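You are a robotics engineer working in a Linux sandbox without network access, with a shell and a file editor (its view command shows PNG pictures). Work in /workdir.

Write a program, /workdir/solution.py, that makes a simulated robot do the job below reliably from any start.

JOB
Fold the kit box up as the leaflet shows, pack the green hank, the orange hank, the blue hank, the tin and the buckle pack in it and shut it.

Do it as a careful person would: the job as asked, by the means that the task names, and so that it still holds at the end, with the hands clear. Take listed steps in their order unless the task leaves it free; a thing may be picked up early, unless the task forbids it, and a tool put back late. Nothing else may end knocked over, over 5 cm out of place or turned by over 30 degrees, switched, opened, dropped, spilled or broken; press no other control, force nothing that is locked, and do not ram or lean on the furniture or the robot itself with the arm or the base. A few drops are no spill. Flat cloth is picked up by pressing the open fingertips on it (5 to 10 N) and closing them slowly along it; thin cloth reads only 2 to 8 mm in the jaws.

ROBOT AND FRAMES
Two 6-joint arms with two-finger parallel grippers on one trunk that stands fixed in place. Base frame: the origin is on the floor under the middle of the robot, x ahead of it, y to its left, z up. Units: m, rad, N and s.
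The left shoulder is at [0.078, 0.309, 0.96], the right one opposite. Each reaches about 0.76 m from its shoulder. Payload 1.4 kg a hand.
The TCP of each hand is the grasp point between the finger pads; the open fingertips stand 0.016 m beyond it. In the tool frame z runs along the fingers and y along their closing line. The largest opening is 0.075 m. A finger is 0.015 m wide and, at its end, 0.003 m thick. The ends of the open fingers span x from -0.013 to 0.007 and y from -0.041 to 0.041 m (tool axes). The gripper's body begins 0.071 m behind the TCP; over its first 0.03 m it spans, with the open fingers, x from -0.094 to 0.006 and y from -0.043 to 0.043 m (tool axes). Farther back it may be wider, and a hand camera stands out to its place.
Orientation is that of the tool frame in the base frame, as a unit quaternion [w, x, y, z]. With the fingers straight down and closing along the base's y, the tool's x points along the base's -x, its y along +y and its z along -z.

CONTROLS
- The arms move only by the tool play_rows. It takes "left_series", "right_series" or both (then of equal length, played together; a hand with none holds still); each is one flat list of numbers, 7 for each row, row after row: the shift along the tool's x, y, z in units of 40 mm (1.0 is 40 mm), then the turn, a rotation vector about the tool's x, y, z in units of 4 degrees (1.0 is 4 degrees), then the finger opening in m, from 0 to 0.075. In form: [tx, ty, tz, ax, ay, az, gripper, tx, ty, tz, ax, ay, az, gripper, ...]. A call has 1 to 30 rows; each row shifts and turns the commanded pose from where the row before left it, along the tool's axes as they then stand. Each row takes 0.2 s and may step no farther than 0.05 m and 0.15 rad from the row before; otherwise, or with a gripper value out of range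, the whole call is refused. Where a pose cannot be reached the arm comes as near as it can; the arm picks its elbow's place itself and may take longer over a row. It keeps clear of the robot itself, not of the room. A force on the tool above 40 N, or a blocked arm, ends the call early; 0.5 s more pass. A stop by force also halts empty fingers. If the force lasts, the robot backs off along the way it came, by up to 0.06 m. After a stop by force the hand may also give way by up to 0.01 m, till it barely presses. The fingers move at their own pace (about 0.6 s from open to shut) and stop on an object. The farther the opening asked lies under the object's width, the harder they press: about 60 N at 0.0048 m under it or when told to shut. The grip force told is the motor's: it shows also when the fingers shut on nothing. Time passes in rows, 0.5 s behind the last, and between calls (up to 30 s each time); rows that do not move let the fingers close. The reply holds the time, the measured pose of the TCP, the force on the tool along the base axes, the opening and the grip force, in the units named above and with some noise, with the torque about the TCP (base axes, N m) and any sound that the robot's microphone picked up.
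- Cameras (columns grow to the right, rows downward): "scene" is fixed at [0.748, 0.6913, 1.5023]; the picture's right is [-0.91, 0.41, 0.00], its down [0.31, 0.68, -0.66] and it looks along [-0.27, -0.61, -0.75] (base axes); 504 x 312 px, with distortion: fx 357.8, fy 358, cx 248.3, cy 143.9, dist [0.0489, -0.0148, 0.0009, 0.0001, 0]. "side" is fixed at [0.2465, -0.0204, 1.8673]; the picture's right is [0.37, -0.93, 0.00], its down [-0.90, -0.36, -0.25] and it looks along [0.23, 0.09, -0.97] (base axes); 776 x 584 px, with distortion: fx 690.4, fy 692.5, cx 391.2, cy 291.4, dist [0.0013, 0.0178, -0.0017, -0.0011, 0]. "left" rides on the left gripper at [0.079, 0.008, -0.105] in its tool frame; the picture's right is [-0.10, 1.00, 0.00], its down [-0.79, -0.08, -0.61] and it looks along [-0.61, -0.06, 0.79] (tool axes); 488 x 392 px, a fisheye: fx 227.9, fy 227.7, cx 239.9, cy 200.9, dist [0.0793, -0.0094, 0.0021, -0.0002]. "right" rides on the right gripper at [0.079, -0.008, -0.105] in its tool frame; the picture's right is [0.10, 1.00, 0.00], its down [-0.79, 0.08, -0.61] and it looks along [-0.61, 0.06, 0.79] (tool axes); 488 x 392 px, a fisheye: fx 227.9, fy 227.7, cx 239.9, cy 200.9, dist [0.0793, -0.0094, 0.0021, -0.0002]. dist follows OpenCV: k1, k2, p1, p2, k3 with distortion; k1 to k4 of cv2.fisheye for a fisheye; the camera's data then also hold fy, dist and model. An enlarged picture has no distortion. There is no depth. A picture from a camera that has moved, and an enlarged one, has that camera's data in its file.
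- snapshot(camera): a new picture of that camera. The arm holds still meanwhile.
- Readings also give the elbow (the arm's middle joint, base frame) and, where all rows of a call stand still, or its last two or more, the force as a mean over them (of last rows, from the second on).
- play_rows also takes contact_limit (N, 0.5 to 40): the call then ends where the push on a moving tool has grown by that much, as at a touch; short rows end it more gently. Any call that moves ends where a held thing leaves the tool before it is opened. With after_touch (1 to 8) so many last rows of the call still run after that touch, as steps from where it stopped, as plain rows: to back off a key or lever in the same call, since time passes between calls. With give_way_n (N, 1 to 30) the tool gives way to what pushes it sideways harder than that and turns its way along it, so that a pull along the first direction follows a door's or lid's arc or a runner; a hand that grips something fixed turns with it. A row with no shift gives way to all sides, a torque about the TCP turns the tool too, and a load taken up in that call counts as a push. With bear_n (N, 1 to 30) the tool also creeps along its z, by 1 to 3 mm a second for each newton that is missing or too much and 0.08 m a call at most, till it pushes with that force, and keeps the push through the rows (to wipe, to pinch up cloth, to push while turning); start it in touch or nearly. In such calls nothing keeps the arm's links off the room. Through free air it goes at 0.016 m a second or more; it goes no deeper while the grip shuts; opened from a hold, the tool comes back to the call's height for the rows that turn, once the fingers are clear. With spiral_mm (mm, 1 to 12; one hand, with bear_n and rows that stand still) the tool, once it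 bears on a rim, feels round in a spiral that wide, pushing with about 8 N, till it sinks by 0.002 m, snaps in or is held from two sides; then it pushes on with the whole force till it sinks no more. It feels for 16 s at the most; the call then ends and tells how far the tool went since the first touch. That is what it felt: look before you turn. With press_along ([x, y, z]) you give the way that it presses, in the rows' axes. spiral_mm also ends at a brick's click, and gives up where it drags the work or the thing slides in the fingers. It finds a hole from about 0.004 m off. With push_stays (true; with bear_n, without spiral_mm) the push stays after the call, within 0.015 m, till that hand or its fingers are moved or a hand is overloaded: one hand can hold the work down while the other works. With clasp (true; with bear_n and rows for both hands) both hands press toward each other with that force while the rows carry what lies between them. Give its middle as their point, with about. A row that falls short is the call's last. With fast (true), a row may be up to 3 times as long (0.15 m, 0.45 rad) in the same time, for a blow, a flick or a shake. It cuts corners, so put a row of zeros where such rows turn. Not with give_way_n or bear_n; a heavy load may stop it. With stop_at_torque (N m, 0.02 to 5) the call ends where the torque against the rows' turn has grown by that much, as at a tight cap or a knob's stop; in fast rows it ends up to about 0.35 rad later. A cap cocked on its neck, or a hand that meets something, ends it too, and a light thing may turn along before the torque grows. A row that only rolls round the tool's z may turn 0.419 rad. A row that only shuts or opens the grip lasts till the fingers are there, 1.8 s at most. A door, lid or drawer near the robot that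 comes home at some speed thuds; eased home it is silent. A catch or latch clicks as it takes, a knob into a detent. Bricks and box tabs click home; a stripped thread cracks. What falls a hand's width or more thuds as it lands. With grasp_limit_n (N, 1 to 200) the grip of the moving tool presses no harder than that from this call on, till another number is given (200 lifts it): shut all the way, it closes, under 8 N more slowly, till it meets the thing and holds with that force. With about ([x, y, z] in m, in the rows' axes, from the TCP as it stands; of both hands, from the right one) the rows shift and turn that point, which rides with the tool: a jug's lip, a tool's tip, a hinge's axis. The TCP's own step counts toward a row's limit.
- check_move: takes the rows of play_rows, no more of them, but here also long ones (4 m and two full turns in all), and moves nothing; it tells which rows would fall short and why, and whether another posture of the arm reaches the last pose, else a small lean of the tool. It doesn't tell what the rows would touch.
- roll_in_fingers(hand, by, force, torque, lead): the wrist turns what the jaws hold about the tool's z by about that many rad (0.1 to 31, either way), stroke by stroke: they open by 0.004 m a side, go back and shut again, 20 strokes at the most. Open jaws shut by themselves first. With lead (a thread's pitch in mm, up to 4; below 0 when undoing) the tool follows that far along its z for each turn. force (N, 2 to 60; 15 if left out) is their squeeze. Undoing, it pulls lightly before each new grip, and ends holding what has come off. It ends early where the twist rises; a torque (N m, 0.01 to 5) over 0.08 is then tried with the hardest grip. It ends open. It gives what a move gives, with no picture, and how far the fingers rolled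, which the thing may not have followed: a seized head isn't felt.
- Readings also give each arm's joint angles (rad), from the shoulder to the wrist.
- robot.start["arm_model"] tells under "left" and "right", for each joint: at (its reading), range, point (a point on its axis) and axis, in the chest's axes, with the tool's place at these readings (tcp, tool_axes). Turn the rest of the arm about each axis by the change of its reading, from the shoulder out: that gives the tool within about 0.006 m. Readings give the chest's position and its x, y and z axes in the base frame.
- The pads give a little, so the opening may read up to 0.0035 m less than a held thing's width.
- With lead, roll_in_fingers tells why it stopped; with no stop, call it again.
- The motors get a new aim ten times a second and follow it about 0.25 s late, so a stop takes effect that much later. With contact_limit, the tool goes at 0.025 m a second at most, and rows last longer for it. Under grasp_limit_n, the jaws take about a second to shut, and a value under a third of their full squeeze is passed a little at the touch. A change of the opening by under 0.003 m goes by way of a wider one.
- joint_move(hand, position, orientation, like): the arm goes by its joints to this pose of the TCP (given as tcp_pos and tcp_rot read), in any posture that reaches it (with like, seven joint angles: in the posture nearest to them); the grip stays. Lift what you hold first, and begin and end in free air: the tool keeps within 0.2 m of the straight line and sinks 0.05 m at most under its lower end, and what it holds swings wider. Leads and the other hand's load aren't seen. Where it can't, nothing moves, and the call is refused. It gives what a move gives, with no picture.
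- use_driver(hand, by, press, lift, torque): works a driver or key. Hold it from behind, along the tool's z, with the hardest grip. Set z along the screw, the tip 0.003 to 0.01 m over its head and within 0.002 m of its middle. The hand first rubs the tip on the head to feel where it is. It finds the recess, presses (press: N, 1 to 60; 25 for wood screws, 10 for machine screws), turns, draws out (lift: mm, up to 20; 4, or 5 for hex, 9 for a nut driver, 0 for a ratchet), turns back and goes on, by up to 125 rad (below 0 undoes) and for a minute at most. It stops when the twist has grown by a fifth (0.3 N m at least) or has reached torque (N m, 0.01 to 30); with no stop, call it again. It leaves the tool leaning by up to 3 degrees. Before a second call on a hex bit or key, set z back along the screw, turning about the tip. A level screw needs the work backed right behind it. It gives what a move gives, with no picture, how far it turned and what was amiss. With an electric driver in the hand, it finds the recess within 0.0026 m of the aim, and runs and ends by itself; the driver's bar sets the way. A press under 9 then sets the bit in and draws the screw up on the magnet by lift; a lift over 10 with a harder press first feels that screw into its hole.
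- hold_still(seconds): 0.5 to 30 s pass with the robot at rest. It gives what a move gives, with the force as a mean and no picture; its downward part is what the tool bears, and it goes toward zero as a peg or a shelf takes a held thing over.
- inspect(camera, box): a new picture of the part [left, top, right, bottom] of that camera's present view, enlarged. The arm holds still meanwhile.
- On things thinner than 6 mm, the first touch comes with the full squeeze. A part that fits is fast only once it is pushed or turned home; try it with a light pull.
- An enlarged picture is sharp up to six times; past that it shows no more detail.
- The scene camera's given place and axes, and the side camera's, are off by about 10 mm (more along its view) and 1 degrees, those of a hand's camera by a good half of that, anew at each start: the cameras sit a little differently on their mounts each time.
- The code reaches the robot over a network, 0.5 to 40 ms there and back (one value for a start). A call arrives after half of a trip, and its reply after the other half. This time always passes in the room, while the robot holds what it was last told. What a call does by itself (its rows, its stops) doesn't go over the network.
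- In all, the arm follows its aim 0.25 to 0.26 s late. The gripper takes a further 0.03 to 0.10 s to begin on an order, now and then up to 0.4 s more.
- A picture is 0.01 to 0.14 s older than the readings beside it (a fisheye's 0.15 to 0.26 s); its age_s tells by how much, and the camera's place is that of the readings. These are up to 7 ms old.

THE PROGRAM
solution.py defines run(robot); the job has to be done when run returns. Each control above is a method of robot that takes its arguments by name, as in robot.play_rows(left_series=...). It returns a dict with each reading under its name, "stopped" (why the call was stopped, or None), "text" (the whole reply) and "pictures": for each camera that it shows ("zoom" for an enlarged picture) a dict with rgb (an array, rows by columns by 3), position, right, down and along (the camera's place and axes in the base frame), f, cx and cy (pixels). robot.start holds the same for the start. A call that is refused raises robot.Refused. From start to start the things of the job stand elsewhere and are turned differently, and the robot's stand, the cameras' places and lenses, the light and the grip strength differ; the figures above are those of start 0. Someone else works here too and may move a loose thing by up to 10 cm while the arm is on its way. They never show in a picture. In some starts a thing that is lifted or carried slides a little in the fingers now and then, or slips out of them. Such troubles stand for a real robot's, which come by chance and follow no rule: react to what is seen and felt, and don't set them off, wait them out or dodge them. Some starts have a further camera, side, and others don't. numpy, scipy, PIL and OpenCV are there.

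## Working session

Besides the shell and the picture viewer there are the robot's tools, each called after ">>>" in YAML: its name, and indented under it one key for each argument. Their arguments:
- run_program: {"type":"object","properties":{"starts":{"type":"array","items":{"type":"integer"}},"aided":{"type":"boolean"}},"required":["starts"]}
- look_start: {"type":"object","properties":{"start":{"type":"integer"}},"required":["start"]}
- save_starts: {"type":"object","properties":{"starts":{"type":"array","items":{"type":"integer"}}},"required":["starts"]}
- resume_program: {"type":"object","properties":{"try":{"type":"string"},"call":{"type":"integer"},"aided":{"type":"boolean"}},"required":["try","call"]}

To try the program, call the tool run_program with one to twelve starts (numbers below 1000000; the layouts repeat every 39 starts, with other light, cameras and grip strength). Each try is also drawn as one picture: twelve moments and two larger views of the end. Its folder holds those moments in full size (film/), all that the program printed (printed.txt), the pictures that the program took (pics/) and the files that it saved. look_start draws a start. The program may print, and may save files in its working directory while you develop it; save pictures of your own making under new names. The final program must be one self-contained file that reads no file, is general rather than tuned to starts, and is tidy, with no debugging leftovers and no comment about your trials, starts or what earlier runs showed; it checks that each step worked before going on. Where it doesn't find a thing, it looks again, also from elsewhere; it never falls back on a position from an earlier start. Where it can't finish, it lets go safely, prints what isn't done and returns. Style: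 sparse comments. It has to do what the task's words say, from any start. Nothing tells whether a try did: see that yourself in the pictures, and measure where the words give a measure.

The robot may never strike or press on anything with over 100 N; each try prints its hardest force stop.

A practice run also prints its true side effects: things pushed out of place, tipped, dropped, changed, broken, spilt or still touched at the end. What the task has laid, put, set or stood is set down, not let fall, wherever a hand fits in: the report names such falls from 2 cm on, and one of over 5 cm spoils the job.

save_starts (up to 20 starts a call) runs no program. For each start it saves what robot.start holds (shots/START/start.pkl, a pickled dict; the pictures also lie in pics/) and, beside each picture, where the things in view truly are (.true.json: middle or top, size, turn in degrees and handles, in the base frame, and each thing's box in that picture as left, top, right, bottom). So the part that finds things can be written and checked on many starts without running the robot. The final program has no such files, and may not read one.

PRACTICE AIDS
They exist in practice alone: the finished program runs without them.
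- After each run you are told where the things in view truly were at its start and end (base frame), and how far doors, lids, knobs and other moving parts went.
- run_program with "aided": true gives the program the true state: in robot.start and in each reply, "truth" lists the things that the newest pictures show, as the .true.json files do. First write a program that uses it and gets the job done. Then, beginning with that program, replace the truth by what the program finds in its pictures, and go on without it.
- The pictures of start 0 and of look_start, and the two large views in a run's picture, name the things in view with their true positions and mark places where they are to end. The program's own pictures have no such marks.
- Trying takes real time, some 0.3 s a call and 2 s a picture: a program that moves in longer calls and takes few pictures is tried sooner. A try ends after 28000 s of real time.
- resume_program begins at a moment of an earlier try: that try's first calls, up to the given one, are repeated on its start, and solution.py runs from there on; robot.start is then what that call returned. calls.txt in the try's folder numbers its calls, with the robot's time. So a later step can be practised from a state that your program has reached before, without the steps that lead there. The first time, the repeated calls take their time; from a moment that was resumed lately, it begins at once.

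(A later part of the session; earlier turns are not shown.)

```bash
cd /workdir; sed -n 1,420p src/f_fold.py
```

```text
# A way to do something: its cost, the hand, a function that gives its keys, and the stroke it belongs to.
Plan = namedtuple("Plan", "cost hand keys stroke", defaults=(None,))
# For each wall that lies flat at first: its height, and the middle and half length of its straight edge (mm).
WALLS = {"side": (53, 0, 55), "wing": (45, 227, 22), "flap": (45.4, 0, 55), "top": (58.5, 0, 22)}
FRONT = ("front wall", "wall top", "inner wall")
LID = ("back wall", "lid", "flap", "left wing", "right wing")
SIDES, WINGS = ("left side", "right side"), ("left wing", "right wing")
EARS = [f"{side} {end} ear" for end in ("front", "back") for side in ("left", "right")]
HEEL = mm([-94, 0, -87])
PIN_FORCE, PIN_GRIP, HOLD_FORCE = 25, 15, 18
GRIP_FOLD, MOST_GAP = 132, 0.08


def fingertip(point, R, width=0.0, force=np.zeros(3), offset=np.zeros(3)):
    """The key that puts the middle of the fingertips, or the place that far beside it, at a point."""
    lever = R[:, 2] * TIP + offset
    return Key(point - lever, R, width, np.r_[force, np.cross(lever, force)])


def raised(key, height):
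    return Key(key.p + EZ * height, key.R, key.width)


def landing(key, force=2.0):
    """The last keys of a soft descent onto something firm."""
    free = [raised(key, height) for height in (0.016, 0.01, 0.005, 0)]
    return free + [free[-1]._replace(push=np.r_[0, 0, -force * share, 0, 0, 0]) for share in (0.5, 1)]


def backed(key, distance):
    return Key(key.p - key.R[:, 2] * distance, key.R, key.width)


def upright(yaw, lean=0, toward=EX):
    """A hand that points down, turned by yaw, its wrist leaning toward a direction."""
    return turn(np.cross(EZ, toward), lean) @ turn(EZ, yaw) @ DOWN


def abreast(point, R, edges, out):
    """Shifts the shut fingers' tip along a level direction until the hand just touches one of these edges."""
    spheres = hand_spheres(0.0)
    d = (point + (spheres[:, :3] - EZ * TIP) @ R.T)[:, None] - np.array(edges)
    half = (spheres[:, 3:] - 0.002) ** 2 - d[..., 2] ** 2
    return point + out * np.where(half > 0, np.sqrt(abs(half)) - d @ out, -0.01).max()


STANCES = [(lean, upright(yaw, lean, turn(EZ, way) @ EX)) for yaw in range(0, 360, 30)
           for lean, way in [(0, 0), *itertools.product((15, 30), range(0, 360, 90))]]


def crease_frame(world, name, along):
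    """A place on a flat panel's crease, the way out from it, and the height of the wall beyond."""
    (R, t), panel = world.frame(), PANELS[name]
    height, middle, half = mm(WALLS[name.split()[-1]])
    origin = panel.pivot * [1, 1, 0] + abs(panel.axis) * (middle + along * half)
    return R @ origin + t, R @ np.cross(EZ, panel.axis), height


class Stroke:
    """One finger pins the card behind a crease; the other grips the wall's edge and lifts it as the hand tilts.

    Once the wall stands steeply between the fingers, the edge slides on the pad and the closing grip folds it over.
    """

    def __init__(self, world, name, along, flip, lean, tilt):
        self.world, self.name, self.along, self.flip, self.lean, self.tilt = world, name, along, flip, lean, tilt
        self.height, angles = crease_frame(world, name, along)[2], world.angles()
        start = angles[name] + (angles["inner wall"] if name == "wall top" else 0)
        self.first = np.interp(start, (6, 16), (-2.5, 2))
        self.reach = self.height * np.cos(rad(start)) + CARD / 2 * np.sin(rad(start))
        self.rise = self.height * np.sin(rad(start)) - CARD / 2
        self.pin = np.clip(OPEN - self.reach - 0.007, 0.009, 0.04)
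        self.shut = max(0.004, self.pin * np.sin(rad(GRIP_FOLD)) / np.sin(rad(GRIP_FOLD - tilt)))

    def stuck_angle(self, tilt):
        shift = self.pin * (np.sin(rad(tilt)) - np.sin(rad(self.first))) - self.reach * np.sin(rad(self.first))
        return tilt + deg(np.arcsin(min(1, (self.rise + CARD / 2 + shift) / self.height)))

    def slides(self, tilt):
        return self.stuck_angle(tilt) - tilt > 45

    def span(self, tilt):
        stuck = self.pin * np.cos(rad(tilt)) + self.height * np.cos(rad(self.stuck_angle(tilt) - tilt))
        return self.shut if self.slides(tilt) and tilt > 0.6 * self.tilt else stuck

    def key(self, tilt, span, width=None, up=0.0, back=0.0, force=PIN_FORCE, heel=False):
        crease, out, _ = crease_frame(self.world, self.name, self.along)
        closing = out * np.cos(rad(tilt)) + EZ * np.sin(rad(tilt))
        tool = turn(closing, self.lean) @ axes(out * np.sin(rad(tilt)) - EZ * np.cos(rad(tilt)), closing * self.flip)
        point = crease - out * self.pin + EZ * (CARD + up) - tool[:, 2] * back
        key = fingertip(point, tool, span if width is None else width, -EZ * force, -closing * span / 2)
        share = 0.35 if heel and self.rise < 0.005 else 0
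        return key._replace(push=key.push + np.r_[0, 0, 0, np.cross(closing * span * share, -EZ * force)])

    def keys(self):
        return [self.key(self.first, OPEN, up=self.rise + 0.025, force=0), self.key(self.first, OPEN),
                *(self.key(t, self.span(t)) for t in (self.tilt / 2, self.tilt)),
                self.key(self.tilt * 0.6, OPEN, back=0.05, force=0)]


class Folder(Rig):
    def __init__(self, robot):
        super().__init__(robot)
        self.table, self.chosen, self.shunned = WORKTOP, [], []

    def look(self, hand, view=None):
        """Brings the box's model up to date with a new picture."""
        view = view or self.view(hand)
        matched = self.world.fit(view)
        self.seen(view, matched)
        if matched < 0.5 and self.world.clash(view) > 0.1:
            raise Lost("the box is not as expected")
        return view

    def check(self, hand):
        """A last look before a plan is carried out."""
        before = self.world.x[BOX:].copy()
        view = self.look(hand)
        if (abs(self.world.x[BOX:] - before) > [0.025, 0.025, 0.12] + [rad(17)] * len(CREASES)).any():
            raise Moved("the box is not as it seemed")
        return view

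    def measure(self, hand, name, low, high):
        """Looks for a crease's angle anywhere in this range, if need be again from higher up."""
        for again in (False, True):
            if again:
                self.move(hand, [raised(Key(*self.world.tool(hand, self.aim[hand])), 0.035)], rest=2)
            view = self.view(hand)
            self.world.fit(view)
            angle, lead = self.world.gauge(view, name, np.arange(low, high, 3))
            log("gauge", name, angle, round(lead))
            if lead > 10:
                if abs(angle - self.angle(name)) > 5:
                    self.world.expect(name, angle, 3)
                break
        self.look(hand, view)

    def angle(self, name):
        return self.world.angles()[name]

    def seen(self, view, matched):
        pass

    def trace(self, *_):
        pass

    def wait(self, seconds):
        self.note(self.robot.hold_still(seconds=seconds))

    @contextmanager
    def touching(self, hand):
        """Work on the card, which may shift it; after a stop the hand eases its grip and draws back."""
        entry = self.aim[hand]
        try:
            yield
        except Stopped as why:
            log("stopped", why)
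            self.trace("stop", None)
            self.shunned += self.chosen
            self.withdraw(hand, entry)
            self.free_hands()
            self.world.loosen(0.015, 5)
        self.world.loosen(0.004, 1.2)

    def free_hands(self):
        for hand in sorted(HANDS, key=lambda h: (h not in self.astray, self.push[h].any())):
            with suppress(Trouble):
                if hand in self.astray or self.push[hand].any():
                    self.withdraw(hand)

    def withdraw(self, hand, *on):
        q, width = self.q[hand], min(OPEN, self.opening(hand) + 0.02)
        chain = [q, *self.lifted(hand, q)[:2][-1:], *on]
        way = [q] * 4 + self.pace(hand, chain, 0.6) + chain[-1:] * 2
        self.play({hand: [(q, width, np.zeros(6)) for q in way]})
        if hand in self.astray:
            self.realign(hand)

    def at(self, x, y, z):
        """A point given in mm in the box's frame."""
        R, t = self.world.frame()
        return R @ mm([x, y, z]) + t

    def borne(self, point):
        return point[0] > self.table[0, 0] + 0.012

    def blocks(self, *without):
        return self.obstacles() + slabs({n: p for n, p in self.world.places().items() if n not in without})

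    def ranked(self, plans, blocks, beside=None):
        """The plans that keep clear of joint limits and obstacles, best first, each with its joint angles."""
        waiting = []
        for plan in sorted(plans, key=lambda plan: plan.cost):
            while waiting and waiting[0][0].cost <= plan.cost:
                yield waiting.pop(0)
            Q, margin = self.rate(plan.hand, plan.keys(), blocks, beside)
            if margin > 0:
                travel = abs(Q[0, 0] - self.aim[plan.hand]).max()
                failures = sum(hand == plan.hand and abs(q - Q[0, 0]).max() < 0.2 for hand, q in self.shunned)
                waiting.append((plan._replace(cost=plan.cost + 2 * (1 - margin) + 0.2 * travel + failures), Q))
                waiting.sort(key=lambda entry: entry[0].cost)
        yield from waiting

    def adopt(self, plan):
        """Notes how a plan starts, so that another is preferred if it fails."""
        self.chosen.append((plan.hand, self.solve(plan.hand, plan.keys()[0])))
        return plan

    def choose(self, plans, blocks, what, beside=None):
        for plan, _ in self.ranked(plans, blocks, beside):
            return self.adopt(plan)
        raise OutOfReach(f"no way to reach {what}")

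    def lift_edge(self, name):
        plans = []
        for along, flip, lean, tilt in itertools.product((0, -1, 1), (1, -1), (0, -20, 20), (48, 41, 34, 27, 20)):
            stroke = Stroke(self.world, name, along, flip, lean, tilt)
            wanted = 34 if stroke.rise < 0.005 or stroke.pin > 0.032 else 48
            cost = abs(tilt - wanted) / 12 + 0.2 * abs(along) + abs(lean) / 50
            crease, out, _ = crease_frame(self.world, name, along)
            if self.borne(crease - out * stroke.pin):
                plans += [Plan(cost, hand, stroke.keys, stroke) for hand in HANDS]
        _, hand, _, stroke = self.choose(plans, self.blocks(name), f"the {name}")
        self.go({hand: stroke.keys()[0], other(hand): self.parked(other(hand))})
        self.check(hand)
        first, slides = stroke.first, stroke.slides(stroke.tilt)
        angle = 0.54 * (120 if slides else stroke.stuck_angle(stroke.tilt)) - 4
        back = stroke.tilt if slides else next(t for t in np.arange(first, 50) if stroke.stuck_angle(t) > angle)
        tilts = [*np.linspace(first, stroke.tilt, 5), *[stroke.tilt] * 9, *np.linspace(stroke.tilt, back, 5)[1:]]
        with self.touching(hand):
            self.move(hand, [*landing(stroke.key(first, OPEN, force=0)), stroke.key(first, OPEN, force=24, heel=True),
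                             stroke.key(first, stroke.span(first), 0.02, force=24, heel=True)], rest=4, grasp_limit_n=14)
            self.trace("gripped", hand, stroke)
            keys = [stroke.key(t, stroke.span(t), stroke.shut, force=PIN_FORCE - 4 * (i > 13)) for i, t in enumerate(tilts)]
            keys += [stroke.key(back, OPEN, force=force) for force in (20, 18, 10, 0)]
            self.play({hand: self.steps(hand, keys)}, grasp_limit_n=PIN_GRIP, fast=True)
            self.move(hand, [stroke.key(back, OPEN, back=0.035, force=0), stroke.key(15, OPEN, up=0.07, force=0)],
                      0.2, 0.7, rest=2)
        if name == "wall top":
            self.world.expect(name, 0.2 * angle, 3)
            self.world.expect("inner wall", 0.8 * angle, 10)
        else:
            self.world.expect(name, angle, 12)
        self.look(hand)
        self.trace("after", hand)

    def holds(self, spots):
        """Plans to press the card down at one of these spots (mm)."""
        def keys(spot, R):
            return [fingertip(self.at(*spot, 3), R, force=-EZ * HOLD_FORCE)]

        return [Plan(0.15 * i + lean / 60, hand, partial(keys, spot, R))
                for i, spot in enumerate(spots) if self.borne(self.at(*spot, 0))
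                for lean, R in STANCES for hand in HANDS]

    def partners(self, plans):
        """The feasible plans with their spheres; the fingers above their tips have to be clear too."""
        blocks, found = self.blocks(), []
        for plan, Q in self.ranked(plans, blocks):
            centres, radii = self.arms[plan.hand].spheres(Q, 0.0)
            if gaps(blocks, centres[:1, -8:-4], radii[-8:-4])[0] > 0.006:
                found.append((plan, (centres, radii)))
        return found

    def partner(self, hand, Q, partners):
        """The cheapest partner that keeps clear of this hand's postures, with its cost."""
        spheres, best = self.arms[hand].spheres(Q, 0.05), (np.inf, None)
        for plan, theirs in partners:
            if plan.hand != hand and plan.cost < best[0]:
                gap = sphere_gap(spheres, theirs)
                cost = plan.cost + max(0, 2 - gap / 0.015)
                if gap > 0.008 and cost < best[0]:
                    best = cost, plan
        return best

    def pair(self, plans, blocks, spots, what):
        """The best plan for which the other hand can hold the card down, and that hold."""
        holds, best = self.partners(self.holds(spots)), (np.inf, None, None)
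        for plan, Q in itertools.islice(self.ranked(plans, blocks), 40):
            if plan.cost > best[0]:
                break
            cost, hold = self.partner(plan.hand, Q, holds)
            if plan.cost + cost < best[0]:
                best = plan.cost + cost, plan, hold
        if best[1] is None:
            raise OutOfReach(f"no way to reach {what} with both hands")
        return self.adopt(best[1]), self.adopt(best[2])

    def assisted(self, plans, blocks, spots, what):
        """Takes a hand to the start of the best plan, with the other one pressing the card down."""
        for holder in (h for h in HANDS if self.push[h].any()):
            tip = self.tip(holder)
            if min(norm(self.at(*spot, 3) - tip) for spot in spots) < 0.025:
                beside = np.array([[self.aim[holder]], [self.sent(holder)]])
                for plan, _ in self.ranked([p for p in plans if p.hand != holder and p.cost < 1], blocks, beside):
                    self.go({plan.hand: self.adopt(plan).keys()[0]})
                    self.check(plan.hand)
                    return plan
            self.let_go(holder)
        plan, hold = self.pair(plans, blocks, spots, what)
        self.go({hold.hand: raised(hold.keys()[0], 0.07), plan.hand: plan.keys()[0]})
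        self.check(hold.hand)
        pressed = hold.keys()[0]
        self.move(hold.hand, [*landing(pressed), pressed], 0.15)
        self.world.loosen(0.002, 0.5)
        self.check(plan.hand)
        return plan

    def overfold_keys(self, name, goal, along, R, straighten, extra=0):
        """The shut fingers push a half raised wall over, and follow it as it springs back."""
        crease, out, height = crease_frame(self.world, name, along)
        start, righting = self.angle(name), straighten * np.cross(EZ, R[:, 2])

        def key(angle, gap=0.0, radial=0.0, tangential=0.0):
            a, tool = rad(angle), expm(righting * np.clip((angle - 70) / 60, 0, 1)) @ R
            up, on = out * np.cos(a) + EZ * np.sin(a), EZ * np.cos(a) - out * np.sin(a)
            lap = min(0.017, height * np.sin(rad(min(start, 90))) - 0.003)
            beside = height * up + tool[:, 2] * lap + out * (0.008 + gap)
            over = (height - lap + 0.002) * up - on * (0.004 + gap)
            share = np.clip((angle - 80) / 40, 0, 1)
            point = crease + EZ * CARD / 2 + beside * (1 - share) + over * share
            return fingertip(point, tool, 0.0, on * tangential - up * radial)

        first = key(start, 0.012)
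        keys = [key(a, 0, np.interp(a, (15, 45, 90, 130, 160), (9, 5, 0, 0, 1)) + extra / 5,
                    np.interp(a, (15, 45, 120, 160), (2, 4, 5.5, 10)) + extra)
                for a in np.interp(range(8), (0, 3, 7), (start, max(start, 80), goal))]
        back = np.linspace(goal, max(0.56 * goal - 3, start) - 18, 4)
        last = key(back[3], 0.006)
        return [raised(first, 0.04), first, *keys, key(back[1]), key(back[2]), last, raised(last, 0.05)]

    def wall_angle(self, hand, name):
        """A wall's angle, as told by the fingertips that press on it; 0 if they are off it."""
        crease, out, height = crease_frame(self.world, name, 0)
        tip = self.tip(hand) - crease - EZ * CARD / 2
        return deg(np.arctan2(tip[2], tip @ out)) * (np.hypot(tip[2], tip @ out) < height + 0.005)

    def overfold(self, name, goal, hold, firmly=False):
        """Gives the angle that was felt; firmly, the push grows until the goal is felt."""
        s, start, out = np.sign(PANELS[name].pivot[0]), self.angle(name), crease_frame(self.world, name, 0)[1]
        spots = [(-20 * s, 45), (-20 * s, -45), (-55 * s, 0), (0, 115)] if name in SIDES else \
            [(-20 * s, 160), (-55 * s, 200), (-20 * s, 250), (40, 160), (-40, 160)]
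        plans = [Plan(lean / 25 + 0.2 * abs(along) + (1 - straighten) * 4, hand,
                      partial(self.overfold_keys, name, goal, along, R, straighten * (R[:, 2] @ out > -0.2)))
                 for hand in HANDS for lean, R in STANCES for along in (0, -1, 1) for straighten in (1, 0.5)]
        plan = self.assisted(plans, self.blocks(*riders(name)), spots, f"the {name}")
        hand, keys, felt = plan.hand, plan.keys(), 0
        log("overfold", name, goal, hand, round(plan.cost, 2), plan.keys.args[2], plan.keys.args[3][:, 2], plan.keys.args[4])
        with self.touching(hand):
            self.move(hand, keys[1:-4], 0.08, rest=1 if firmly else hold)
            if firmly:
                for extra in np.arange(1.5, 14, 1.5):
                    self.trace("push %.0f" % self.wall_angle(hand, name), hand)
                    harder = plan.keys(extra)[-5]
                    if not 0 < self.wall_angle(hand, name) < goal - 2 or self.strains(hand, harder):
                        break
                    self.move(hand, [harder], rest=1)
                self.wait(hold / 5)
            felt = self.wall_angle(hand, name)
            self.trace("over %.0f" % felt, None)
            self.move(hand, keys[-4:], 0.1, rest=2)
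        self.world.expect(name, max(0.58 * (felt or goal) - 3, start), 15 if not felt else 8 if felt > 1.2 * start else 3)
        for ear in riders(name)[1:] if firmly else ():
            self.world.expect(ear, -22, 15)
        self.look(hand)
        if not felt:
            self.measure(hand, name, 0, 115)
        self.trace("after", hand)
        return felt

    def strains(self, hand, key):
        """Whether the push of this key would bend the wrist more than the robot allows."""
        q = self.aim[hand]
        return abs(q + self.bending(hand, q, key.push) - self.q[hand])[3:].max() > rad(17)

    def let_go(self, hand):
        here = Key(*self.world.tool(hand, self.aim[hand]))
        self.move(hand, [here, raised(here, 0.07)], 0.2, rest=2)

    def twist_keys(self, name, flip, outward, sideways):
        """One finger backs the side from within, next to the crease, while the other bends the ear in."""
        (R, t), angles, panel = self.world.frame(), self.world.angles(), PANELS[name]
        s, end = np.sign(panel.outline[0])
        tilt = R @ turn(EX, -end * outward) @ turn(EY, sideways) @ R.T

        def key(ear, gap):
            places = fold({panel.parent: min(angles[panel.parent], 83), name: ear}, R, t)
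            (E, a), (F, b) = places[panel.parent], places[name]
            backing, bending = E @ mm([s * 143, end * 70, 3 + gap]) + a, F @ mm([s * 143, end * 121, -gap]) + b
            tool = axes(-tilt[:, 2], flip * (bending - backing))
            width = min(OPEN, abs(tool[:, 1] @ (bending - backing)))
            return fingertip((backing + bending) / 2, tool, width, offset=tool @ [-0.003, 0, -0.011])

        first, last = key(angles[name], 17 + abs(sideways) / 7), key(30, 15)
        return [backed(first, 0.045), first, *(key(ear, 8) for ear in (20, 45, 70)), last, backed(last, 0.04)]

    def sweep_keys(self, name, flip, outward, sideways):
        """The inner finger sweeps an ear round; then the pair pinches it against the side."""
        (R, t), angles, panel = self.world.frame(), self.world.angles(), PANELS[name]
        s, end = np.sign(panel.outline[0])

        def key(ear, side, radius, width, share, force=0):
            E, shift = fold({panel.parent: side, name: ear}, R, t)[name]
            tool = R @ turn(EX, -end * outward * share) @ turn(EY, sideways) @ axes(-EZ, flip * s * EX)
            body = 8 * abs(np.sin(rad(ear))) + 7 * max(0, np.cos(rad(ear)))
            radius += 8 * max(0, np.cos(rad(ear))) * (flip * s * end > 0)
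            point = E @ mm([s * 122, end * (78.3 + radius), -body]) + shift
            return fingertip(point, tool, width / 1000, E[:, 2] * force, -flip * tool[:, 1] * width / 2000)

        stand = np.clip(angles[panel.parent], 86, 95)
        sweep = [(50, stand + 4, 47, 62, 0.9, 2), (75, stand + 2, 47, 73, 0.7, 2.5), (100, 88, 46, 73, 0.45, 2),
                 (125, 86, 44, 59, 0.2, 1), (150, 86, 42, 36, 0), (178, 88, 42, 0, 0)]
        keys = [key(min(angles[name], 60) - 25, angles[panel.parent], 47, 44, 1), *(key(*row) for row in sweep)]
        keys += [key(140, 89, 38, 29, 0), key(105, 89, 36, 40, 0), key(78, 88, 36, 44, 0)]
        return [raised(keys[0], 0.055), *keys, raised(keys[-1], 0.055)]

    def at_ear(self, name, keys, fussy):
        sign = 1 if "front" in name else -1
```

```bash
cd /workdir; sed -n 420,730p src/f_fold.py
```

```text
        sign = 1 if "front" in name else -1
        spots = [(0, y) for y in ((165, 110, 60) if sign > 0 else (-110, -60))]
        plans = [Plan(abs(sideways) / 20 + fussy * (sideways / 20) ** 2 + abs(outward - 8 * fussy) / 40, hand,
                      partial(keys, name, flip, outward, sideways))
                 for hand in HANDS for flip in (1, -1) for outward in (0, 18, 35)
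                 for sideways in (0, -10, 10, -20, 20, -28, 28)]
        plan, before = self.assisted(plans, self.blocks(name, PANELS[name].parent), spots, f"the {name}"), self.angle(name)
        self.measure(plan.hand, name, -90, 116)
        log(name, plan.hand, plan.keys.args[1:])
        if abs(self.angle(name) - before) > 20:
            raise Moved(f"the {name} stands otherwise")
        return plan.hand, plan.keys()

    def ear_left(self, hand, name, expected):
        side = PANELS[name].parent
        self.world.expect(name, expected, 10)
        self.world.unsettle(side, 4)
        self.measure(hand, name, -90, 116)
        self.trace("ear left", hand)

    def twist_ear(self, name):
        hand, keys = self.at_ear(name, self.twist_keys, 0)
        with self.touching(hand):
            self.move(hand, keys[1:5], 0.1, 0.7, rest=2, grasp_limit_n=15)
            self.trace("twist", hand)
            self.move(hand, keys[5:], 0.15, 0.7, rest=2)
        self.ear_left(hand, name, 34)

    def sweep_ear(self, name):
        (hand, keys), pinched = self.at_ear(name, self.sweep_keys, 1.5), False
        with self.touching(hand):
            self.move(hand, keys[1:-4], 0.1, rest=22, grasp_limit_n=15)
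            pinched = 0.004 < self.opening(hand) < 0.022
            self.trace("ear", hand)
            self.move(hand, keys[-4:], 0.12, rest=2)
        self.ear_left(hand, name, 97 if pinched else 50)

    def chain(self, x, front, top, inner, reach, depth=0):
        """A point on the inner wall (mm), with the front wall's three creases at these angles."""
        E, t = fold({"front wall": front, "wall top": top, "inner wall": inner}, *self.world.frame())["inner wall"]
        return E @ mm([x, -141.4 - reach, depth]) + t

    def across(self, point, slope, flip, lean, width, finger=0, force=(0, 0)):
        """A key for a hand that points toward the lid and down by slope; finger 1 is the one nearer to the lid."""
        R, a = self.world.frame()[0], rad(slope)
        closing = R @ [0, np.sin(a), np.cos(a)]
        tool = turn(closing, lean) @ axes(R @ [0, np.cos(a), -np.sin(a)], closing * flip)
        return fingertip(point, tool, width / 1000, R @ [0, *force], closing * finger * width / 2000)

    def lift_keys(self, x, flip, lean, slope):
        """The hand pinches the inner wall and draws the front wall up by it."""
        def key(front, total, width, force=0):
            return self.across(self.chain(x, front, (total - front) / 4, (total - front) * 0.75, 30, 1.5),
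                               total, flip, lean, width, 0, force * np.array([np.sin(rad(front)), np.cos(rad(front))]))

        first, last = key(0, slope, 56), key(42, 72, 50)
        keys = [key(front, slope + (95 - slope) * min(1, front / 50), 0, min(3, front / 10)) for front in range(0, 91, 15)]
        return [backed(first, 0.06), first, *keys, key(60, 85, 0), key(42, 72, 0), last, backed(last, 0.05)]

    def front_plans(self, keys, slopes, places):
        return [Plan(abs(lean) / 30 + j / 3 + i / 2, hand, partial(keys, x * flip, flip, lean, slope))
                for hand in HANDS for flip in (1, -1) for lean in (0, -15, 15, -28, 28) for j, x in enumerate(places)
                for i, slope in enumerate(slopes)]

    def lift_front(self):
        spots = [(x, y) for y in (15, 30) for x in (0, -45, 45)]
        plans = self.front_plans(self.lift_keys, (52, 60), (0, -25, 25))
        plan = self.assisted(plans, self.blocks(*FRONT), spots, "the front wall")
        hand, keys = plan.hand, plan.keys()
        log("lift", hand, plan.keys.args)
        with self.touching(hand):
            self.move(hand, keys[1:3], 0.08, rest=4, grasp_limit_n=40)
            self.trace("pinched", None)
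            self.move(hand, keys[3:9], 0.07, rest=5)
            self.trace("lift", None)
            self.move(hand, [*keys[9:-1], *keys[-2:]], 0.1, rest=2)
        for name, angle, spread in zip(FRONT, (42, 5, 22), (12, 3, 12)):
            self.world.expect(name, angle, spread)
        self.look(hand)
        self.trace("lifted", hand)

    def heel_key(self, x, flip, width, force=0, height=57):
        """The fingers straddle the front wall, and the hand's heel bears on its top."""
        B, R = self.world.frame()[0], self.across(np.zeros(3), 90, flip, 25 * flip, 0).R
        heel = R @ HEEL
        return fingertip(self.at(x + 1000 * heel @ B[:, 0], -78, height), R, width / 1000, -EZ * force, heel)

    def seat_keys(self, x, flip, *_):
        above = self.heel_key(x, flip, 34, height=62)
        return [raised(above, 0.05), above, self.heel_key(x, flip, 0, 28)]

    def roll_keys(self, x, flip, lean, slope):
        """One finger rolls the inner wall over the ears while the other keeps the front wall upright."""
        first, bent = self.angle("front wall"), self.angle("wall top") + self.angle("inner wall")

        def key(front, bend, slope, span, force=(0, 0), gap=0):
            point = self.chain(x, front, bend / 5, bend * 0.8, 33, -2 - gap)
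            return self.across(point, slope, flip, lean, span / np.sin(rad(slope)), 1, force)

        def behind(front, reach, width, force, gap=0):
            E, t = fold({"front wall": front}, *self.world.frame())["front wall"]
            return self.across(E @ mm([x, -81.5 - reach, -gap]) + t, slope, flip, lean, width, -1, (force, 0))

        if bent < 75:
            keys = [key(first, bent, slope, 36, gap=18), key(60, min(bent + 20, 85), slope, 44, (2, 0)),
                    key(82, np.clip(bent + 30, 68, 90), slope, 46, (3, -2)), key(87, 88, slope, 46, (3.5, -3.5))]
        else:
            keys = [behind(first, 42, 64, 0, 14), behind(62, 42, 64, 2), behind(78, 38, 60, 5), behind(90, 34, 52, 8)]
        keys += [key(90, 94, 60, 37, (8, -4)), key(90, 130, 68, 33, (8, -6)), key(90, 155, 78, 23, (6, -8))]
        pinch = self.across(self.at(x, -78, 24), 88, flip, lean, 0, 0, (0, -3))
        return [backed(keys[0], 0.04), *keys, pinch, *self.seat_keys(x, flip)]

    def press_tabs(self, hand, x, flip):
        """Presses the pinched wall down till its tabs enter; as the fingers open, the whole push drives them home."""
        heel = partial(self.heel_key, x, flip)
        q = self.solve(hand, heel(0))
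        force = min(28, MOST_GAP / norm(self.arms[hand].jacobian(q)[2][:3] @ self.bending(hand, q, heel(0, 1).push)))
        for grip in (13, 18, 10, 25):
            self.move(hand, [heel(0, 2, 60)], 0.06, 0.3, rest=3, grasp_limit_n=grip)
            self.move(hand, [heel(0, force)], rest=5)
            self.trace("press %.0f" % force, hand)
            self.move(hand, [heel(18, force)], rest=8)
            self.trace("open", hand)
            if self.clicked:
                break
        self.move(hand, [heel(18)])

    def roll_front(self):
        """Rolls the front wall in, or if it stands already, presses its tabs home."""
        standing = self.angle("front wall") > 80
        spots = [(x, y) for y in (25, 45, 65) for x in (0, -45, 45)]
        plans = self.front_plans(self.seat_keys if standing else self.roll_keys, (55, 65), (-55, -42, -66))
        plan = self.assisted(plans, self.blocks(*FRONT, *SIDES, *EARS), spots, "the front wall")
        hand, keys = plan.hand, plan.keys()
        log("roll", hand, plan.keys.args, round(plan.cost, 2))
        pinched = standing
        with self.touching(hand):
            if standing:
                self.move(hand, keys[1:2], 0.08)
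            else:
                self.move(hand, keys[1:7], 0.06, rest=1, grasp_limit_n=200)
                self.trace("roll", hand)
                if self.pose(hand)[0][2] > keys[6].p[2] + 0.009:
                    self.move(hand, [keys[6]._replace(push=keys[6].push * 1.8)], rest=3)
                    self.trace("harder", hand)
                self.move(hand, keys[7:9], 0.06, rest=5)
                self.trace("pinch", hand)
                pinched = 0.005 < self.opening(hand) < 0.016 and self.pose(hand)[0][2] < keys[8].p[2] + 0.015
            if pinched:
                self.press_tabs(hand, *plan.keys.args[:2])
            back = keys[1::-1] if standing else keys[-2:-4:-1] if self.clicked else keys[5::-1]
            self.move(hand, [raised(key, 0.004) for key in back], 0.1, rest=2)
        shut = {name: (89, 1.5) for name in (*FRONT, *SIDES, *EARS[:2])}
        sprung = dict(zip(FRONT, ((48, 10), (30 if pinched else 8, 8), (65, 12))))
        self.go({hand: self.overlook(hand, -110, 140)})
        self.decide(hand, [shut] if self.clicked else [shut, sprung] if pinched else [sprung])
        self.trace("rolled", hand)

    def overlook(self, hand, y, height):
        """The key from which a hand's camera looks down on the box at this place along it (mm)."""
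        tilts = [turn(EY, -pitch) for pitch in (0, 8, 16, 24)]
        keys = [Key(self.at(0, y, 0) + E @ mm([12, 0, height]), E @ DOWN, OPEN) for E in tilts]
        return next((key for key in keys if self.rate(hand, [key], self.furniture)[1] > 0.2), keys[-1])

    def decide(self, hand, outcomes):
        """Takes on the outcome, given as creases' angles and spreads, that a new picture bears out best."""
        world, view, results = self.world, self.view(hand), []
        start = world.x, world.P
        for outcome in outcomes:
            world.x, world.P = start[0].copy(), start[1].copy()
            for name, (angle, spread) in outcome.items():
                world.expect(name, angle, spread)
            results.append((world.fit(view) - 3 * world.clash(view), world.x, world.P))
        log("decide", [round(r[0], 2) for r in results])
        _, world.x, world.P = max(results, key=lambda result: result[0])
        self.look(hand, view)

    def lid_point(self, x, back, lid, y, depth=0, panel="lid", **angles):
        E, t = fold({**self.world.angles(), "back wall": back, "lid": lid, **angles}, *self.world.frame())[panel]
        return E @ mm([x, y, depth]) + t

    def raise_keys(self, s, flip, lean):
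        """The hand pinches a wing and draws the lid up by it, keeping it taut."""
        R, wing = self.world.frame()[0], "left wing" if s < 0 else "right wing"

        def key(back, width, pull=0.0):
            tool = R @ turn(EX, lean + back / 3) @ axes(-EZ, flip * EX)
            return fingertip(self.lid_point(s * 113, back, 0, 228, 1.5, wing), tool, width,
                             R @ turn(EX, back) @ [0, pull, pull / 2])

        first, last = key(self.world.angles()["back wall"], 0.045), key(35, 0.04)
        keys = [key(back, 0.0, pull) for back, pull in ((20, 4), (40, 4), (55, 4), (70, 3), (50, 0), (35, 0))]
        return [backed(first, 0.05), first, first._replace(width=0.0), *keys, last, backed(last, 0.05)]

    def raise_lid(self):
        plans = [Plan(abs(lean + 10) / 30, hand, partial(self.raise_keys, s, flip, lean))
                 for hand in HANDS for s in (-1, 1) for flip in (1, -1) for lean in (5, -10, -25)]
        spots = [(0, -22), (-45, -22), (45, -22), (0, 10)]
        plan = self.assisted(plans, self.blocks(*LID), spots, "the lid")
        hand, keys = plan.hand, plan.keys()
        log("raise", hand, plan.keys.args)
        with self.touching(hand):
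            self.move(hand, keys[1:3], rest=4, grasp_limit_n=40)
            self.move(hand, keys[3:7], 0.12, rest=10)
            self.trace("up", None)
            self.move(hand, keys[7:], 0.15, rest=2)
        self.world.expect("back wall", 25, 10)
        self.world.expect("lid", 0, 5)
        self.look(hand)

    def lid_key(self, x, R, total, force=2.0):
        """The shut fingers on the lid, with the back wall upright."""
        point = self.lid_point(x, 90, total - 90, np.interp(total, (110, 150), (240, 199)))
        return fingertip(point, R, 0.0, self.world.frame()[0] @ turn(EX, total) @ EZ * force)

    def push_keys(self, x, R):
        """The shut fingers push the lid over from behind."""
        angles, B = self.world.angles(), self.world.frame()[0]
        start = angles["back wall"] + angles["lid"]

        def key(total, bend=25, gap=0.0, force=2.5):
            back = min(total - angles["lid"], 90)
            edge, tip = (self.lid_point(x, back, total - back, y, 0, "flap", flap=angles["flap"] + bend) for y in (288, 333))
            beside = abreast(edge + R[:, 2] * min(0.04, edge[2] - TABLE - 0.015), R, [edge, tip], B[:, 1]) + B[:, 1] * gap
            share = np.clip((total - 80) / 30, 0, 1)
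            point = beside * (1 - share) + self.lid_point(x, back, total - back, 240) * share
            return fingertip(point, R, 0.0, B @ turn(EX, max(total, 60)) @ EZ * force)

        first = key(start, 0, 0.015, 0)
        keys = [raised(first, 0.06), first, *map(key, np.linspace(start, 110, 8))]
        return keys + [self.lid_key(x, R, total) for total in (124, 138, 156, 180)]

    def tuck_keys(self, x, R, total=156):
        """The shut fingers hold the tray by its front wall; then they fold the flap in."""
        B = self.world.frame()[0]

        def on_flap(total, flap, gap=0):
            force = B @ turn(EX, total + flap) @ EZ * max(0, flap - 65) / 16
            return fingertip(self.lid_point(x, 90, total - 90, 313, -1 - gap, "flap", flap=flap), R, 0.0, force)

        def at(y, z, force=(0, 0)):
            return fingertip(self.at(x, y, z), R, 0.0, B @ [0, *force])

        keys = [at(-78, 57, (6, -18)), at(-80, 62), at(-135, 110), on_flap(total, 55, 20)]
        return keys + [*(on_flap(total, flap) for flap in (60, 85, 112)), at(-62, 68, (4, 0)), at(-90, 78), at(-130, 90)]

    def lid_plans(self):
        """One hand's way to hold the tray and tuck the flap, and the other's to push the lid over."""
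        B, blocks, found = self.world.frame()[0], self.blocks(*LID), []
        tucks = [Plan(abs(lean - 33) / 30 + abs(x) / 100 + abs(way) / 80 + abs(np.sin(rad(yaw))), hand,
                      partial(self.tuck_keys, x, B @ upright(yaw, lean, turn(EZ, way) @ -EY)))
                 for hand in HANDS for x in (0, -30, 30) for lean in (25, 33, 42) for way in (0, -30, 30)
                 for yaw in (0, -30, 30, 150, 180, 210)]
        for tuck, Q in itertools.islice(self.ranked(tucks, blocks), 12):
            hand, x = other(tuck.hand), tuck.keys.args[0]
            pushes = [Plan(2 * norm(B.T @ R[:, 2] - [0, -0.4, -0.9]) + abs(R[:, 1] @ B[:, 0]) + abs(shift) / 50,
                           hand, partial(self.push_keys, x + shift, R)) for _, R in STANCES for shift in (0, -25, 25)]
            for push, _ in itertools.islice(self.ranked(pushes, blocks, Q[:, [0] * 12 + [6, 7]]), 1):
                found.append((tuck, push))
            if len(found) == 2:
                break
        if not found:
            raise OutOfReach("no way to reach the lid with both hands")
        return min(found, key=lambda plans: sum(plan.cost for plan in plans))

    def press(self, plan):
        """Lands a hand softly on the first key of its plan."""
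        pressed = plan.keys()[0]
        self.move(plan.hand, [raised(pressed, 0.008)], 0.15, rest=1)
        self.settle(plan.hand)
        self.move(plan.hand, [*landing(pressed)[2:], pressed])

    def lid_angle(self, hand):
        """The lid's slope, as told by the fingers that rest on it."""
        _, y, z = self.world.frame()[0].T @ (self.tip(hand) - self.at(0, 81.5, 54.5))
        return deg(np.arctan2(z, y)) % 360

    def shut_lid(self):
        tuck, push = self.lid_plans()
        front, rear, on_lid = self.adopt(tuck).hand, self.adopt(push).hand, partial(self.lid_key, *push.keys.args)
        log("lid", front, round(tuck.cost, 2), tuck.keys.args[0], round(push.cost, 2), push.keys.args[0])
        self.go({front: raised(tuck.keys()[0], 0.06), rear: push.keys()[0]})
        self.check(rear)
        self.check(front)
        with self.touching(rear):
            self.press(tuck)
            self.trace("hold", None)
            self.move(rear, push.keys()[1:-2], 0.1)
            self.trace("pushed", None)
            self.move(front, tuck.keys()[1:3], 0.15)
            self.move(rear, [on_lid(147), on_lid(156)], 0.06, rest=1)
            self.trace("lower %.0f" % self.lid_angle(rear), None)
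            keys = tuck.keys(np.clip(self.lid_angle(rear), 148, 162))
            self.move(front, keys[3:5], 0.08)
            self.move(front, keys[5:7], 0.04, rest=1)
            self.trace("in", None)
            self.play({front: self.line(front, keys[7:8], 0.02), rear: self.line(rear, [on_lid(170, 5)], 0.02)})
            self.trace("tucked %.0f" % self.lid_angle(rear), None)
            self.move(front, keys[8:])
            self.move(rear, [on_lid(181, 10)], 0.04, rest=15)
            self.trace("pressed %.0f" % self.lid_angle(rear), None)
            self.let_go(rear)
        self.go({hand: self.parked(hand) for hand in HANDS})
        self.go({front: self.overlook(front, -90, 170)})
        shut = {**{name: (89, 2) for name in LID}, "lid": (88, 6)}
        ajar = [{"back wall": (back, 12), "lid": (lid, 15), "flap": (60, 8)} for back, lid in ((50, 40), (80, 65))]
        self.decide(front, [shut, *ajar])
        self.trace("done", None)
```

```bash
cd /workdir; cat src/d_rig.py
```

```text
# An aim for a hand: the TCP's true pose, the opening, and the force and torque that the tool is to exert.
Key = namedtuple("Key", "p R width push", defaults=(None, np.zeros(6)))
STIFFNESS = np.array([80, 80, 80, 10, 10, 10.0])
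FRICTION_LAG = np.array([0.005, 0.014, 0.009, 0.006, 0.008, 0.008])
DOWN = axes(-EZ, EY)
TABLE_TOP = (np.eye(3), EZ * (TABLE - 0.5), np.array([2, 2, 0.5]))
TRUNK = [(np.eye(3), np.array([0, 0, 0.86]), np.array([0.158, 0.45, 0.06]))]
TRUNK += [(np.eye(3), np.array([0.06, y, 1]), np.array([0.075, 0.06, 0.12])) for y in (-0.3, 0.3)]
FOREARM, FINGERS = 7, 6


def other(hand):
    return HANDS[hand == "left"]


def between(a, b, step=0.06):
    return np.linspace(a, b, int(abs(b - a).max() / step) + 2)


def sphere_gap(ours, theirs):
    """The least gap between two sets of spheres, at any of their poses."""
    (a, r), (b, s) = ours, theirs
    return (cdist(a.reshape(-1, 3), b.reshape(-1, 3)) - np.tile(r, len(a))[:, None] - np.tile(s, len(b))).min()


class Rig:
    """Moves the arms along joint paths, leading the soft joints by their friction and by the force wanted."""

    def __init__(self, robot):
        self.robot = robot
        chest = np.array(robot.start["chest position"])
        self.arms = {h: Arm(robot.start["arm_model"][h], chest) for h in HANDS}
        self.world = World(self.arms)
        self.q, self.furniture, self.loose, self.astray, self.laden = {}, [], {}, set(), set()
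        self.clicked = False
        self.note(robot.start)
        self.aim = dict(self.q)
        self.lead, self.bend, self.push = ({h: np.zeros(6) for h in HANDS} for _ in range(3))
        self.width = {h: min(OPEN, robot.start[h + "_width"]) for h in HANDS}

    def note(self, reply):
        self.reply = reply
        self.clicked |= any(line.startswith("heard") and "click" in line for line in reply.get("text", "").split("\n"))
        for h in HANDS:
            R = Rotation.from_quat(np.roll(reply[h + "_tcp_rot"], -1)).as_matrix()
            self.q[h] = self.arms[h].refine(reply[h + "_tcp_pos"], R, np.array(reply[h + "_joint angles"])[JOINTS])

    def pose(self, hand):
        return self.world.tool(hand, self.q[hand])

    def tip(self, hand):
        p, R = self.pose(hand)
        return p + R[:, 2] * TIP

    def opening(self, hand):
        return self.reply[hand + "_width"]

    def view(self, hand):
        picture = self.robot.snapshot(camera=hand)["pictures"][hand]
        p, R = self.arms[hand].fk(self.q[hand])
        far = other(hand)
        centres, radii = self.arms[far].spheres(self.q[far] + self.world.errors(far)[:6], self.opening(far))
        return {**picture, "hand": hand, "q": self.q[hand], "mount": R.T @ (picture["position"] - p),
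                "arm": (centres[0], radii + 0.006), "opening": self.opening(hand),
                "axes": R.T @ np.c_[picture["right"], picture["down"], picture["along"]]}

    def sent(self, hand):
        return self.aim[hand] + self.lead[hand] + self.bend[hand]

    def bending(self, hand, q, push):
        return self.arms[hand].jacobian(q)[2].T @ push / STIFFNESS if push.any() else np.zeros(6)

    def series(self, hand, Q, widths):
        poses = [self.arms[hand].fk(q) for q in Q]
        return np.array([[*(R.T @ (b - a) / 0.04), *(logm(R.T @ B) / rad(4)), np.clip(w, 0, OPEN)]
                         for (a, R), (b, B), w in zip(poses, poses[1:], widths)]).round(5)

    def send(self, sent, widths, **options):
        """Plays the steps between these joint aims, split where they are too long for a row."""
        scale = 3 if options.get("fast") else 1
        while len(next(iter(widths.values()))):
            rows = {h: self.series(h, sent[h][:31], widths[h]) for h in sent}
            long = np.flatnonzero(np.any([(norm(r[:, :3], axis=1) > 1.24 * scale) |
                                          (norm(r[:, 3:6], axis=1) > 2.13 * scale) for r in rows.values()], 0))
            if len(long):
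                sent = {h: np.insert(Q, long + 1, (Q[long] + Q[long + 1]) / 2, 0) for h, Q in sent.items()}
                widths = {h: np.insert(w, long, w[long]) for h, w in widths.items()}
                continue
            try:
                self.note(self.robot.play_rows(**{h + "_series": r.ravel().tolist() for h, r in rows.items()}, **options))
            except self.robot.Refused as refusal:
                self.halt(rows, refusal)
            if self.reply["stopped"]:
                self.halt(HANDS, self.reply["stopped"])
            if "short" in self.reply["text"]:
                self.halt(rows, "an arm fell short of its aim")
            sent, widths = {h: Q[30:] for h, Q in sent.items()}, {h: w[30:] for h, w in widths.items()}

    def halt(self, hands, why):
        log("WHY", [l for l in self.reply["text"].split("\n") if not l.startswith(("left", "right", "chest", "t:")) or "short" in l])
        for h in hands:
            self.aim[h] = self.q[h]
            self.lead[h], self.bend[h], self.push[h] = np.zeros((3, 6))
            self.astray.add(h)
        raise Stopped(why)

    def miss(self, hand):
        """How far the tool stands from its aim."""
        return norm(self.arms[hand].fk(self.aim[hand])[0] - self.arms[hand].fk(self.q[hand])[0])

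    def realign(self, hand):
        """After a stop the arm's command is unknown; a joint move in free air sets it anew."""
        p, R = self.arms[hand].fk(self.sent(hand))
        try:
            self.note(self.robot.joint_move(hand=hand, position=p.tolist(), like=np.insert(self.q[hand], 2, 0).tolist(),
                                            orientation=np.roll(Rotation.from_matrix(R).as_quat(), 1).tolist()))
            self.astray.discard(hand)
        except self.robot.Refused as refusal:
            log("realign", refusal)

    def play(self, paths, **options):
        """Plays each hand's rows of joint angles, opening and push."""
        count = max(map(len, paths.values()))
        sent, widths = {}, {}
        for h, path in paths.items():
            path = path + path[-1:] * (count - len(path))
            sent[h], widths[h] = [self.sent(h)], np.array([row[1] for row in path], float)
            for q, self.width[h], self.push[h] in path:
                self.lead[h] = np.clip(self.lead[h] + 3 * (q - self.aim[h]), -FRICTION_LAG, FRICTION_LAG)
                self.aim[h], self.bend[h] = q, self.bending(h, q, self.push[h])
                sent[h].append(self.sent(h))
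        self.send({h: np.array(Q) for h, Q in sent.items()}, widths, **options)

    def line(self, hand, keys, speed=0.12, spin=0.5):
        """Rows along straight pieces through the keys."""
        q, width, push, rows = self.aim[hand], self.width[hand], self.push[hand], []
        p, R = self.world.tool(hand, q)
        for key in keys:
            twist, before, after = logm(key.R @ R.T), width, width if key.width is None else key.width
            seconds = max(norm(key.p - p) / speed, norm(twist) / spin, norm(key.push - push) / 25)
            n = max(1, round(seconds / 0.2 + 0.3))
            for s in np.arange(1, n + 1) / n:
                q = self.world.readings(hand, p + (key.p - p) * s, expm(twist * s) @ R, q)
                wanted = before + (after - before) * s
                if s == 1 or min(abs(wanted - width), abs(wanted - after)) > 0.0032:
                    width = wanted
                rows.append((q, width, push + (key.push - push) * s))
            p, R, push = key.p, key.R, key.push
        return rows

    def steps(self, hand, keys):
        """One row for each key."""
        q, rows = self.aim[hand], []
        for key in keys:
            q = self.world.readings(hand, key.p, key.R, q)
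            rows.append((q, key.width, key.push))
        return rows

    def move(self, hand, keys, speed=0.12, spin=0.5, rest=0, **options):
        rows = self.line(hand, keys, speed, spin)
        self.play({hand: rows + rows[-1:] * rest}, **options)

    def settle(self, hand, tolerance=0.0015):
        """Trims the lead until the arm, in free air, stands at its aim."""
        for _ in range(2):
            if self.miss(hand) < tolerance:
                return
            before, miss, lead = self.sent(hand), self.aim[hand] - self.q[hand], self.lead[hand]
            trimmed = np.where(miss * lead > 0, lead + 0.8 * miss, np.sign(miss) * FRICTION_LAG * 0.8)
            self.lead[hand] = np.where(abs(miss) < 0.0012, lead, trimmed).clip(-2 * FRICTION_LAG, 2 * FRICTION_LAG)
            self.send({hand: np.array([before, self.sent(hand)])}, {hand: np.array([self.width[hand]])})

    def obstacles(self):
        return [TABLE_TOP, *self.furniture, *self.loose.values()]

    def clearance(self, hand, Q, width, blocks):
        centres, radii = self.arms[hand].spheres(Q + self.world.errors(hand)[:6], width, hand in self.laden)
        return np.minimum(gaps(blocks, centres, radii), gaps(TRUNK, centres[:, FOREARM:], radii[FOREARM:]) + 0.015)

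    def apart(self, left, right, widths=(OPEN, OPEN)):
        """The gap between the arms at each pair of joint angles."""
        (a, r), (b, s) = self.arms["left"].spheres(left, widths[0]), self.arms["right"].spheres(right, widths[1])
        return (norm(a[:, :, None] - b[:, None], axis=3) - r[:, None] - s).min((1, 2))

    def solve(self, hand, key):
        q = self.arms[hand].ik(key.p, key.R)[0][0] - self.world.errors(hand)[:6]
        return self.world.readings(hand, key.p, key.R, q)

    def parked(self, hand):
        side = 1 if hand == "left" else -1
        return Key(np.array([0.33, side * 0.32, TABLE + 0.23]), turn(EY, -15) @ DOWN)

    def lifted(self, hand, q):
        """The postures in reach that hold the hand higher."""
        p, R = self.arms[hand].fk(q)
        shifts = [EZ * z - R[:, 2] * z / 2 for z in (0.03, 0.06, 0.1)] + [EZ * 0.02 - R[:, 2] * 0.1]
        Q, room = self.arms[hand].ik(p + shifts, [R] * 4)
        return list(Q[room > 0.02])

    def route(self, hand, goal, width, alone):
        """The shortest clear way to these joint angles, as a chain of postures."""
        start, blocks, far = self.aim[hand], self.obstacles() + slabs(self.world.places()), other(hand)

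        def lifted(q):
            return [[]] + [[above] for above in self.lifted(hand, q)]

        def cost(chain):
            return sum(abs(b - a).max() + 0.1 for a, b in zip(chain, chain[1:]))

        def clearance(Q):
            gap, poses = self.clearance(hand, Q, width, blocks), {hand: Q, far: self.aim[far]}
            return np.minimum(gap, self.apart(poses["left"], poses["right"], (width, width))) if alone else gap

        park = self.solve(hand, self.parked(hand))
        middles = [[], [(start + goal) / 4 + park / 2], [np.r_[park[:5], (start[5] + goal[5]) / 2]], [park]]
        chains = [[start, *a, *m, *b, goal] for a in lifted(start) for m in middles for b in lifted(goal)]
        ends = clearance(np.array([start, goal]))
        best = -1, None
        for chain in sorted(chains, key=cost):
            Q = np.vstack([between(a, b) for a, b in zip(chain, chain[1:])])
            away = abs(Q[:, None] - [start, goal]).max(2)
            slack = (clearance(Q) - np.minimum(0.035, (ends - 0.003 + 0.05 * away).min(1))).min()
            if slack >= 0:
                return chain
            best = max(best, (slack, chain), key=lambda pair: pair[0])
        if best[0] < -0.02:
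            raise Trouble(f"no clear way for the {hand} hand")
        return best[1]

    def pace(self, hand, chain, speed):
        rows = []
        for a, b in zip(chain, chain[1:]):
            steps = self.series(hand, np.linspace(a, b, 9), np.zeros(8))
            n = max(norm(steps[:, :3], axis=1).max(), norm(steps[:, 3:6], axis=1).max() / 2) * 8 / speed
            rows += list(np.linspace(a, b, int(n) + 2)[1:])
        return rows

    def go(self, goals, speed=1.6):
        """Takes the hands through free air to these keys, together or one behind the other."""
        for h in sorted(self.astray & set(goals)):
            self.realign(h)
        widths = {h: self.width[h] if h not in goals or goals[h].width is None else goals[h].width for h in HANDS}
        ways = {h: [self.aim[h]] for h in HANDS}
        for h, key in goals.items():
            chain = self.route(h, self.solve(h, key), max(widths[h], self.width[h]), len(goals) == 1)
            ways[h] = self.pace(h, chain, speed)
        for wait, first in itertools.product((0, 3, 6, 12, 30), HANDS):
            late = other(first)
            timed = {first: ways[first], late: [self.aim[late]] * min(wait, len(ways[first])) + ways[late]}
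            count = max(map(len, timed.values()))
            timed = {h: np.array(Q + Q[-1:] * (count + 2 - len(Q))) for h, Q in timed.items()}
            gap = self.apart(*(timed[h] + self.bend[h] for h in HANDS), [widths[h] for h in HANDS])
            if len(goals) == 1 or gap.min() > min(0.02, gap[0] - 0.004, gap[-1] - 0.004):
                paths = {h: [(q, widths[h], np.zeros(6)) for q in timed[h]] for h in goals}
                self.play(paths, **({"fast": True} if speed > 1 else {}))
                return [self.realign(h) for h in goals if self.miss(h) > 0.014]
        if all(norm(self.pose(h)[0] - self.parked(h).p) < 0.05 for h in goals):
            raise Trouble("the arms are in each other's way")
        for h in goals:
            self.go({h: self.parked(h)}, speed)
        self.go(goals, speed)

    def rate(self, hand, keys, blocks, beside=None):
        """The true and the sent joint angles for these keys, and their margin to limits and obstacles (1 is ample)."""
        arm, e = self.arms[hand], self.world.errors(hand)
        true, room = arm.ik([k.p - e[10:13] for k in keys], [k.R for k in keys])
        if room.min() < -0.05:
            return None, room.min() - 1
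        bend = np.array([self.bending(hand, q, k.push) for q, k in zip(true, keys)])
        sent = true - e[:6] + bend
        room = min(room.min() + 0.05, (sent - arm.limits[:, 0]).min(), (arm.limits[:, 1] - sent).min())
        width = max(k.width or 0 for k in keys)
        centres, radii = arm.spheres(true, width)
        gap = min(gaps(blocks, centres[:, :-FINGERS - 2], radii[:-FINGERS - 2]).min(),
                  gaps(self.furniture, centres, radii).min())
        Q = np.stack([true, sent])
        centres, radii = arm.spheres(Q, width)
        gap = min(gap, gaps(TRUNK, centres[:, FOREARM:], radii[FOREARM:]).min() - 0.007)
        for mine, theirs in zip(Q, () if beside is None else beside):
            order = 1 if hand == "left" else -1
            gap = min(gap, self.apart(*(mine, theirs)[::order], (min(width, 0.05), 0)[::order]).min() - 0.012)
        return Q, min((room - 0.04) / 0.2, gap / 0.02, 1)
```

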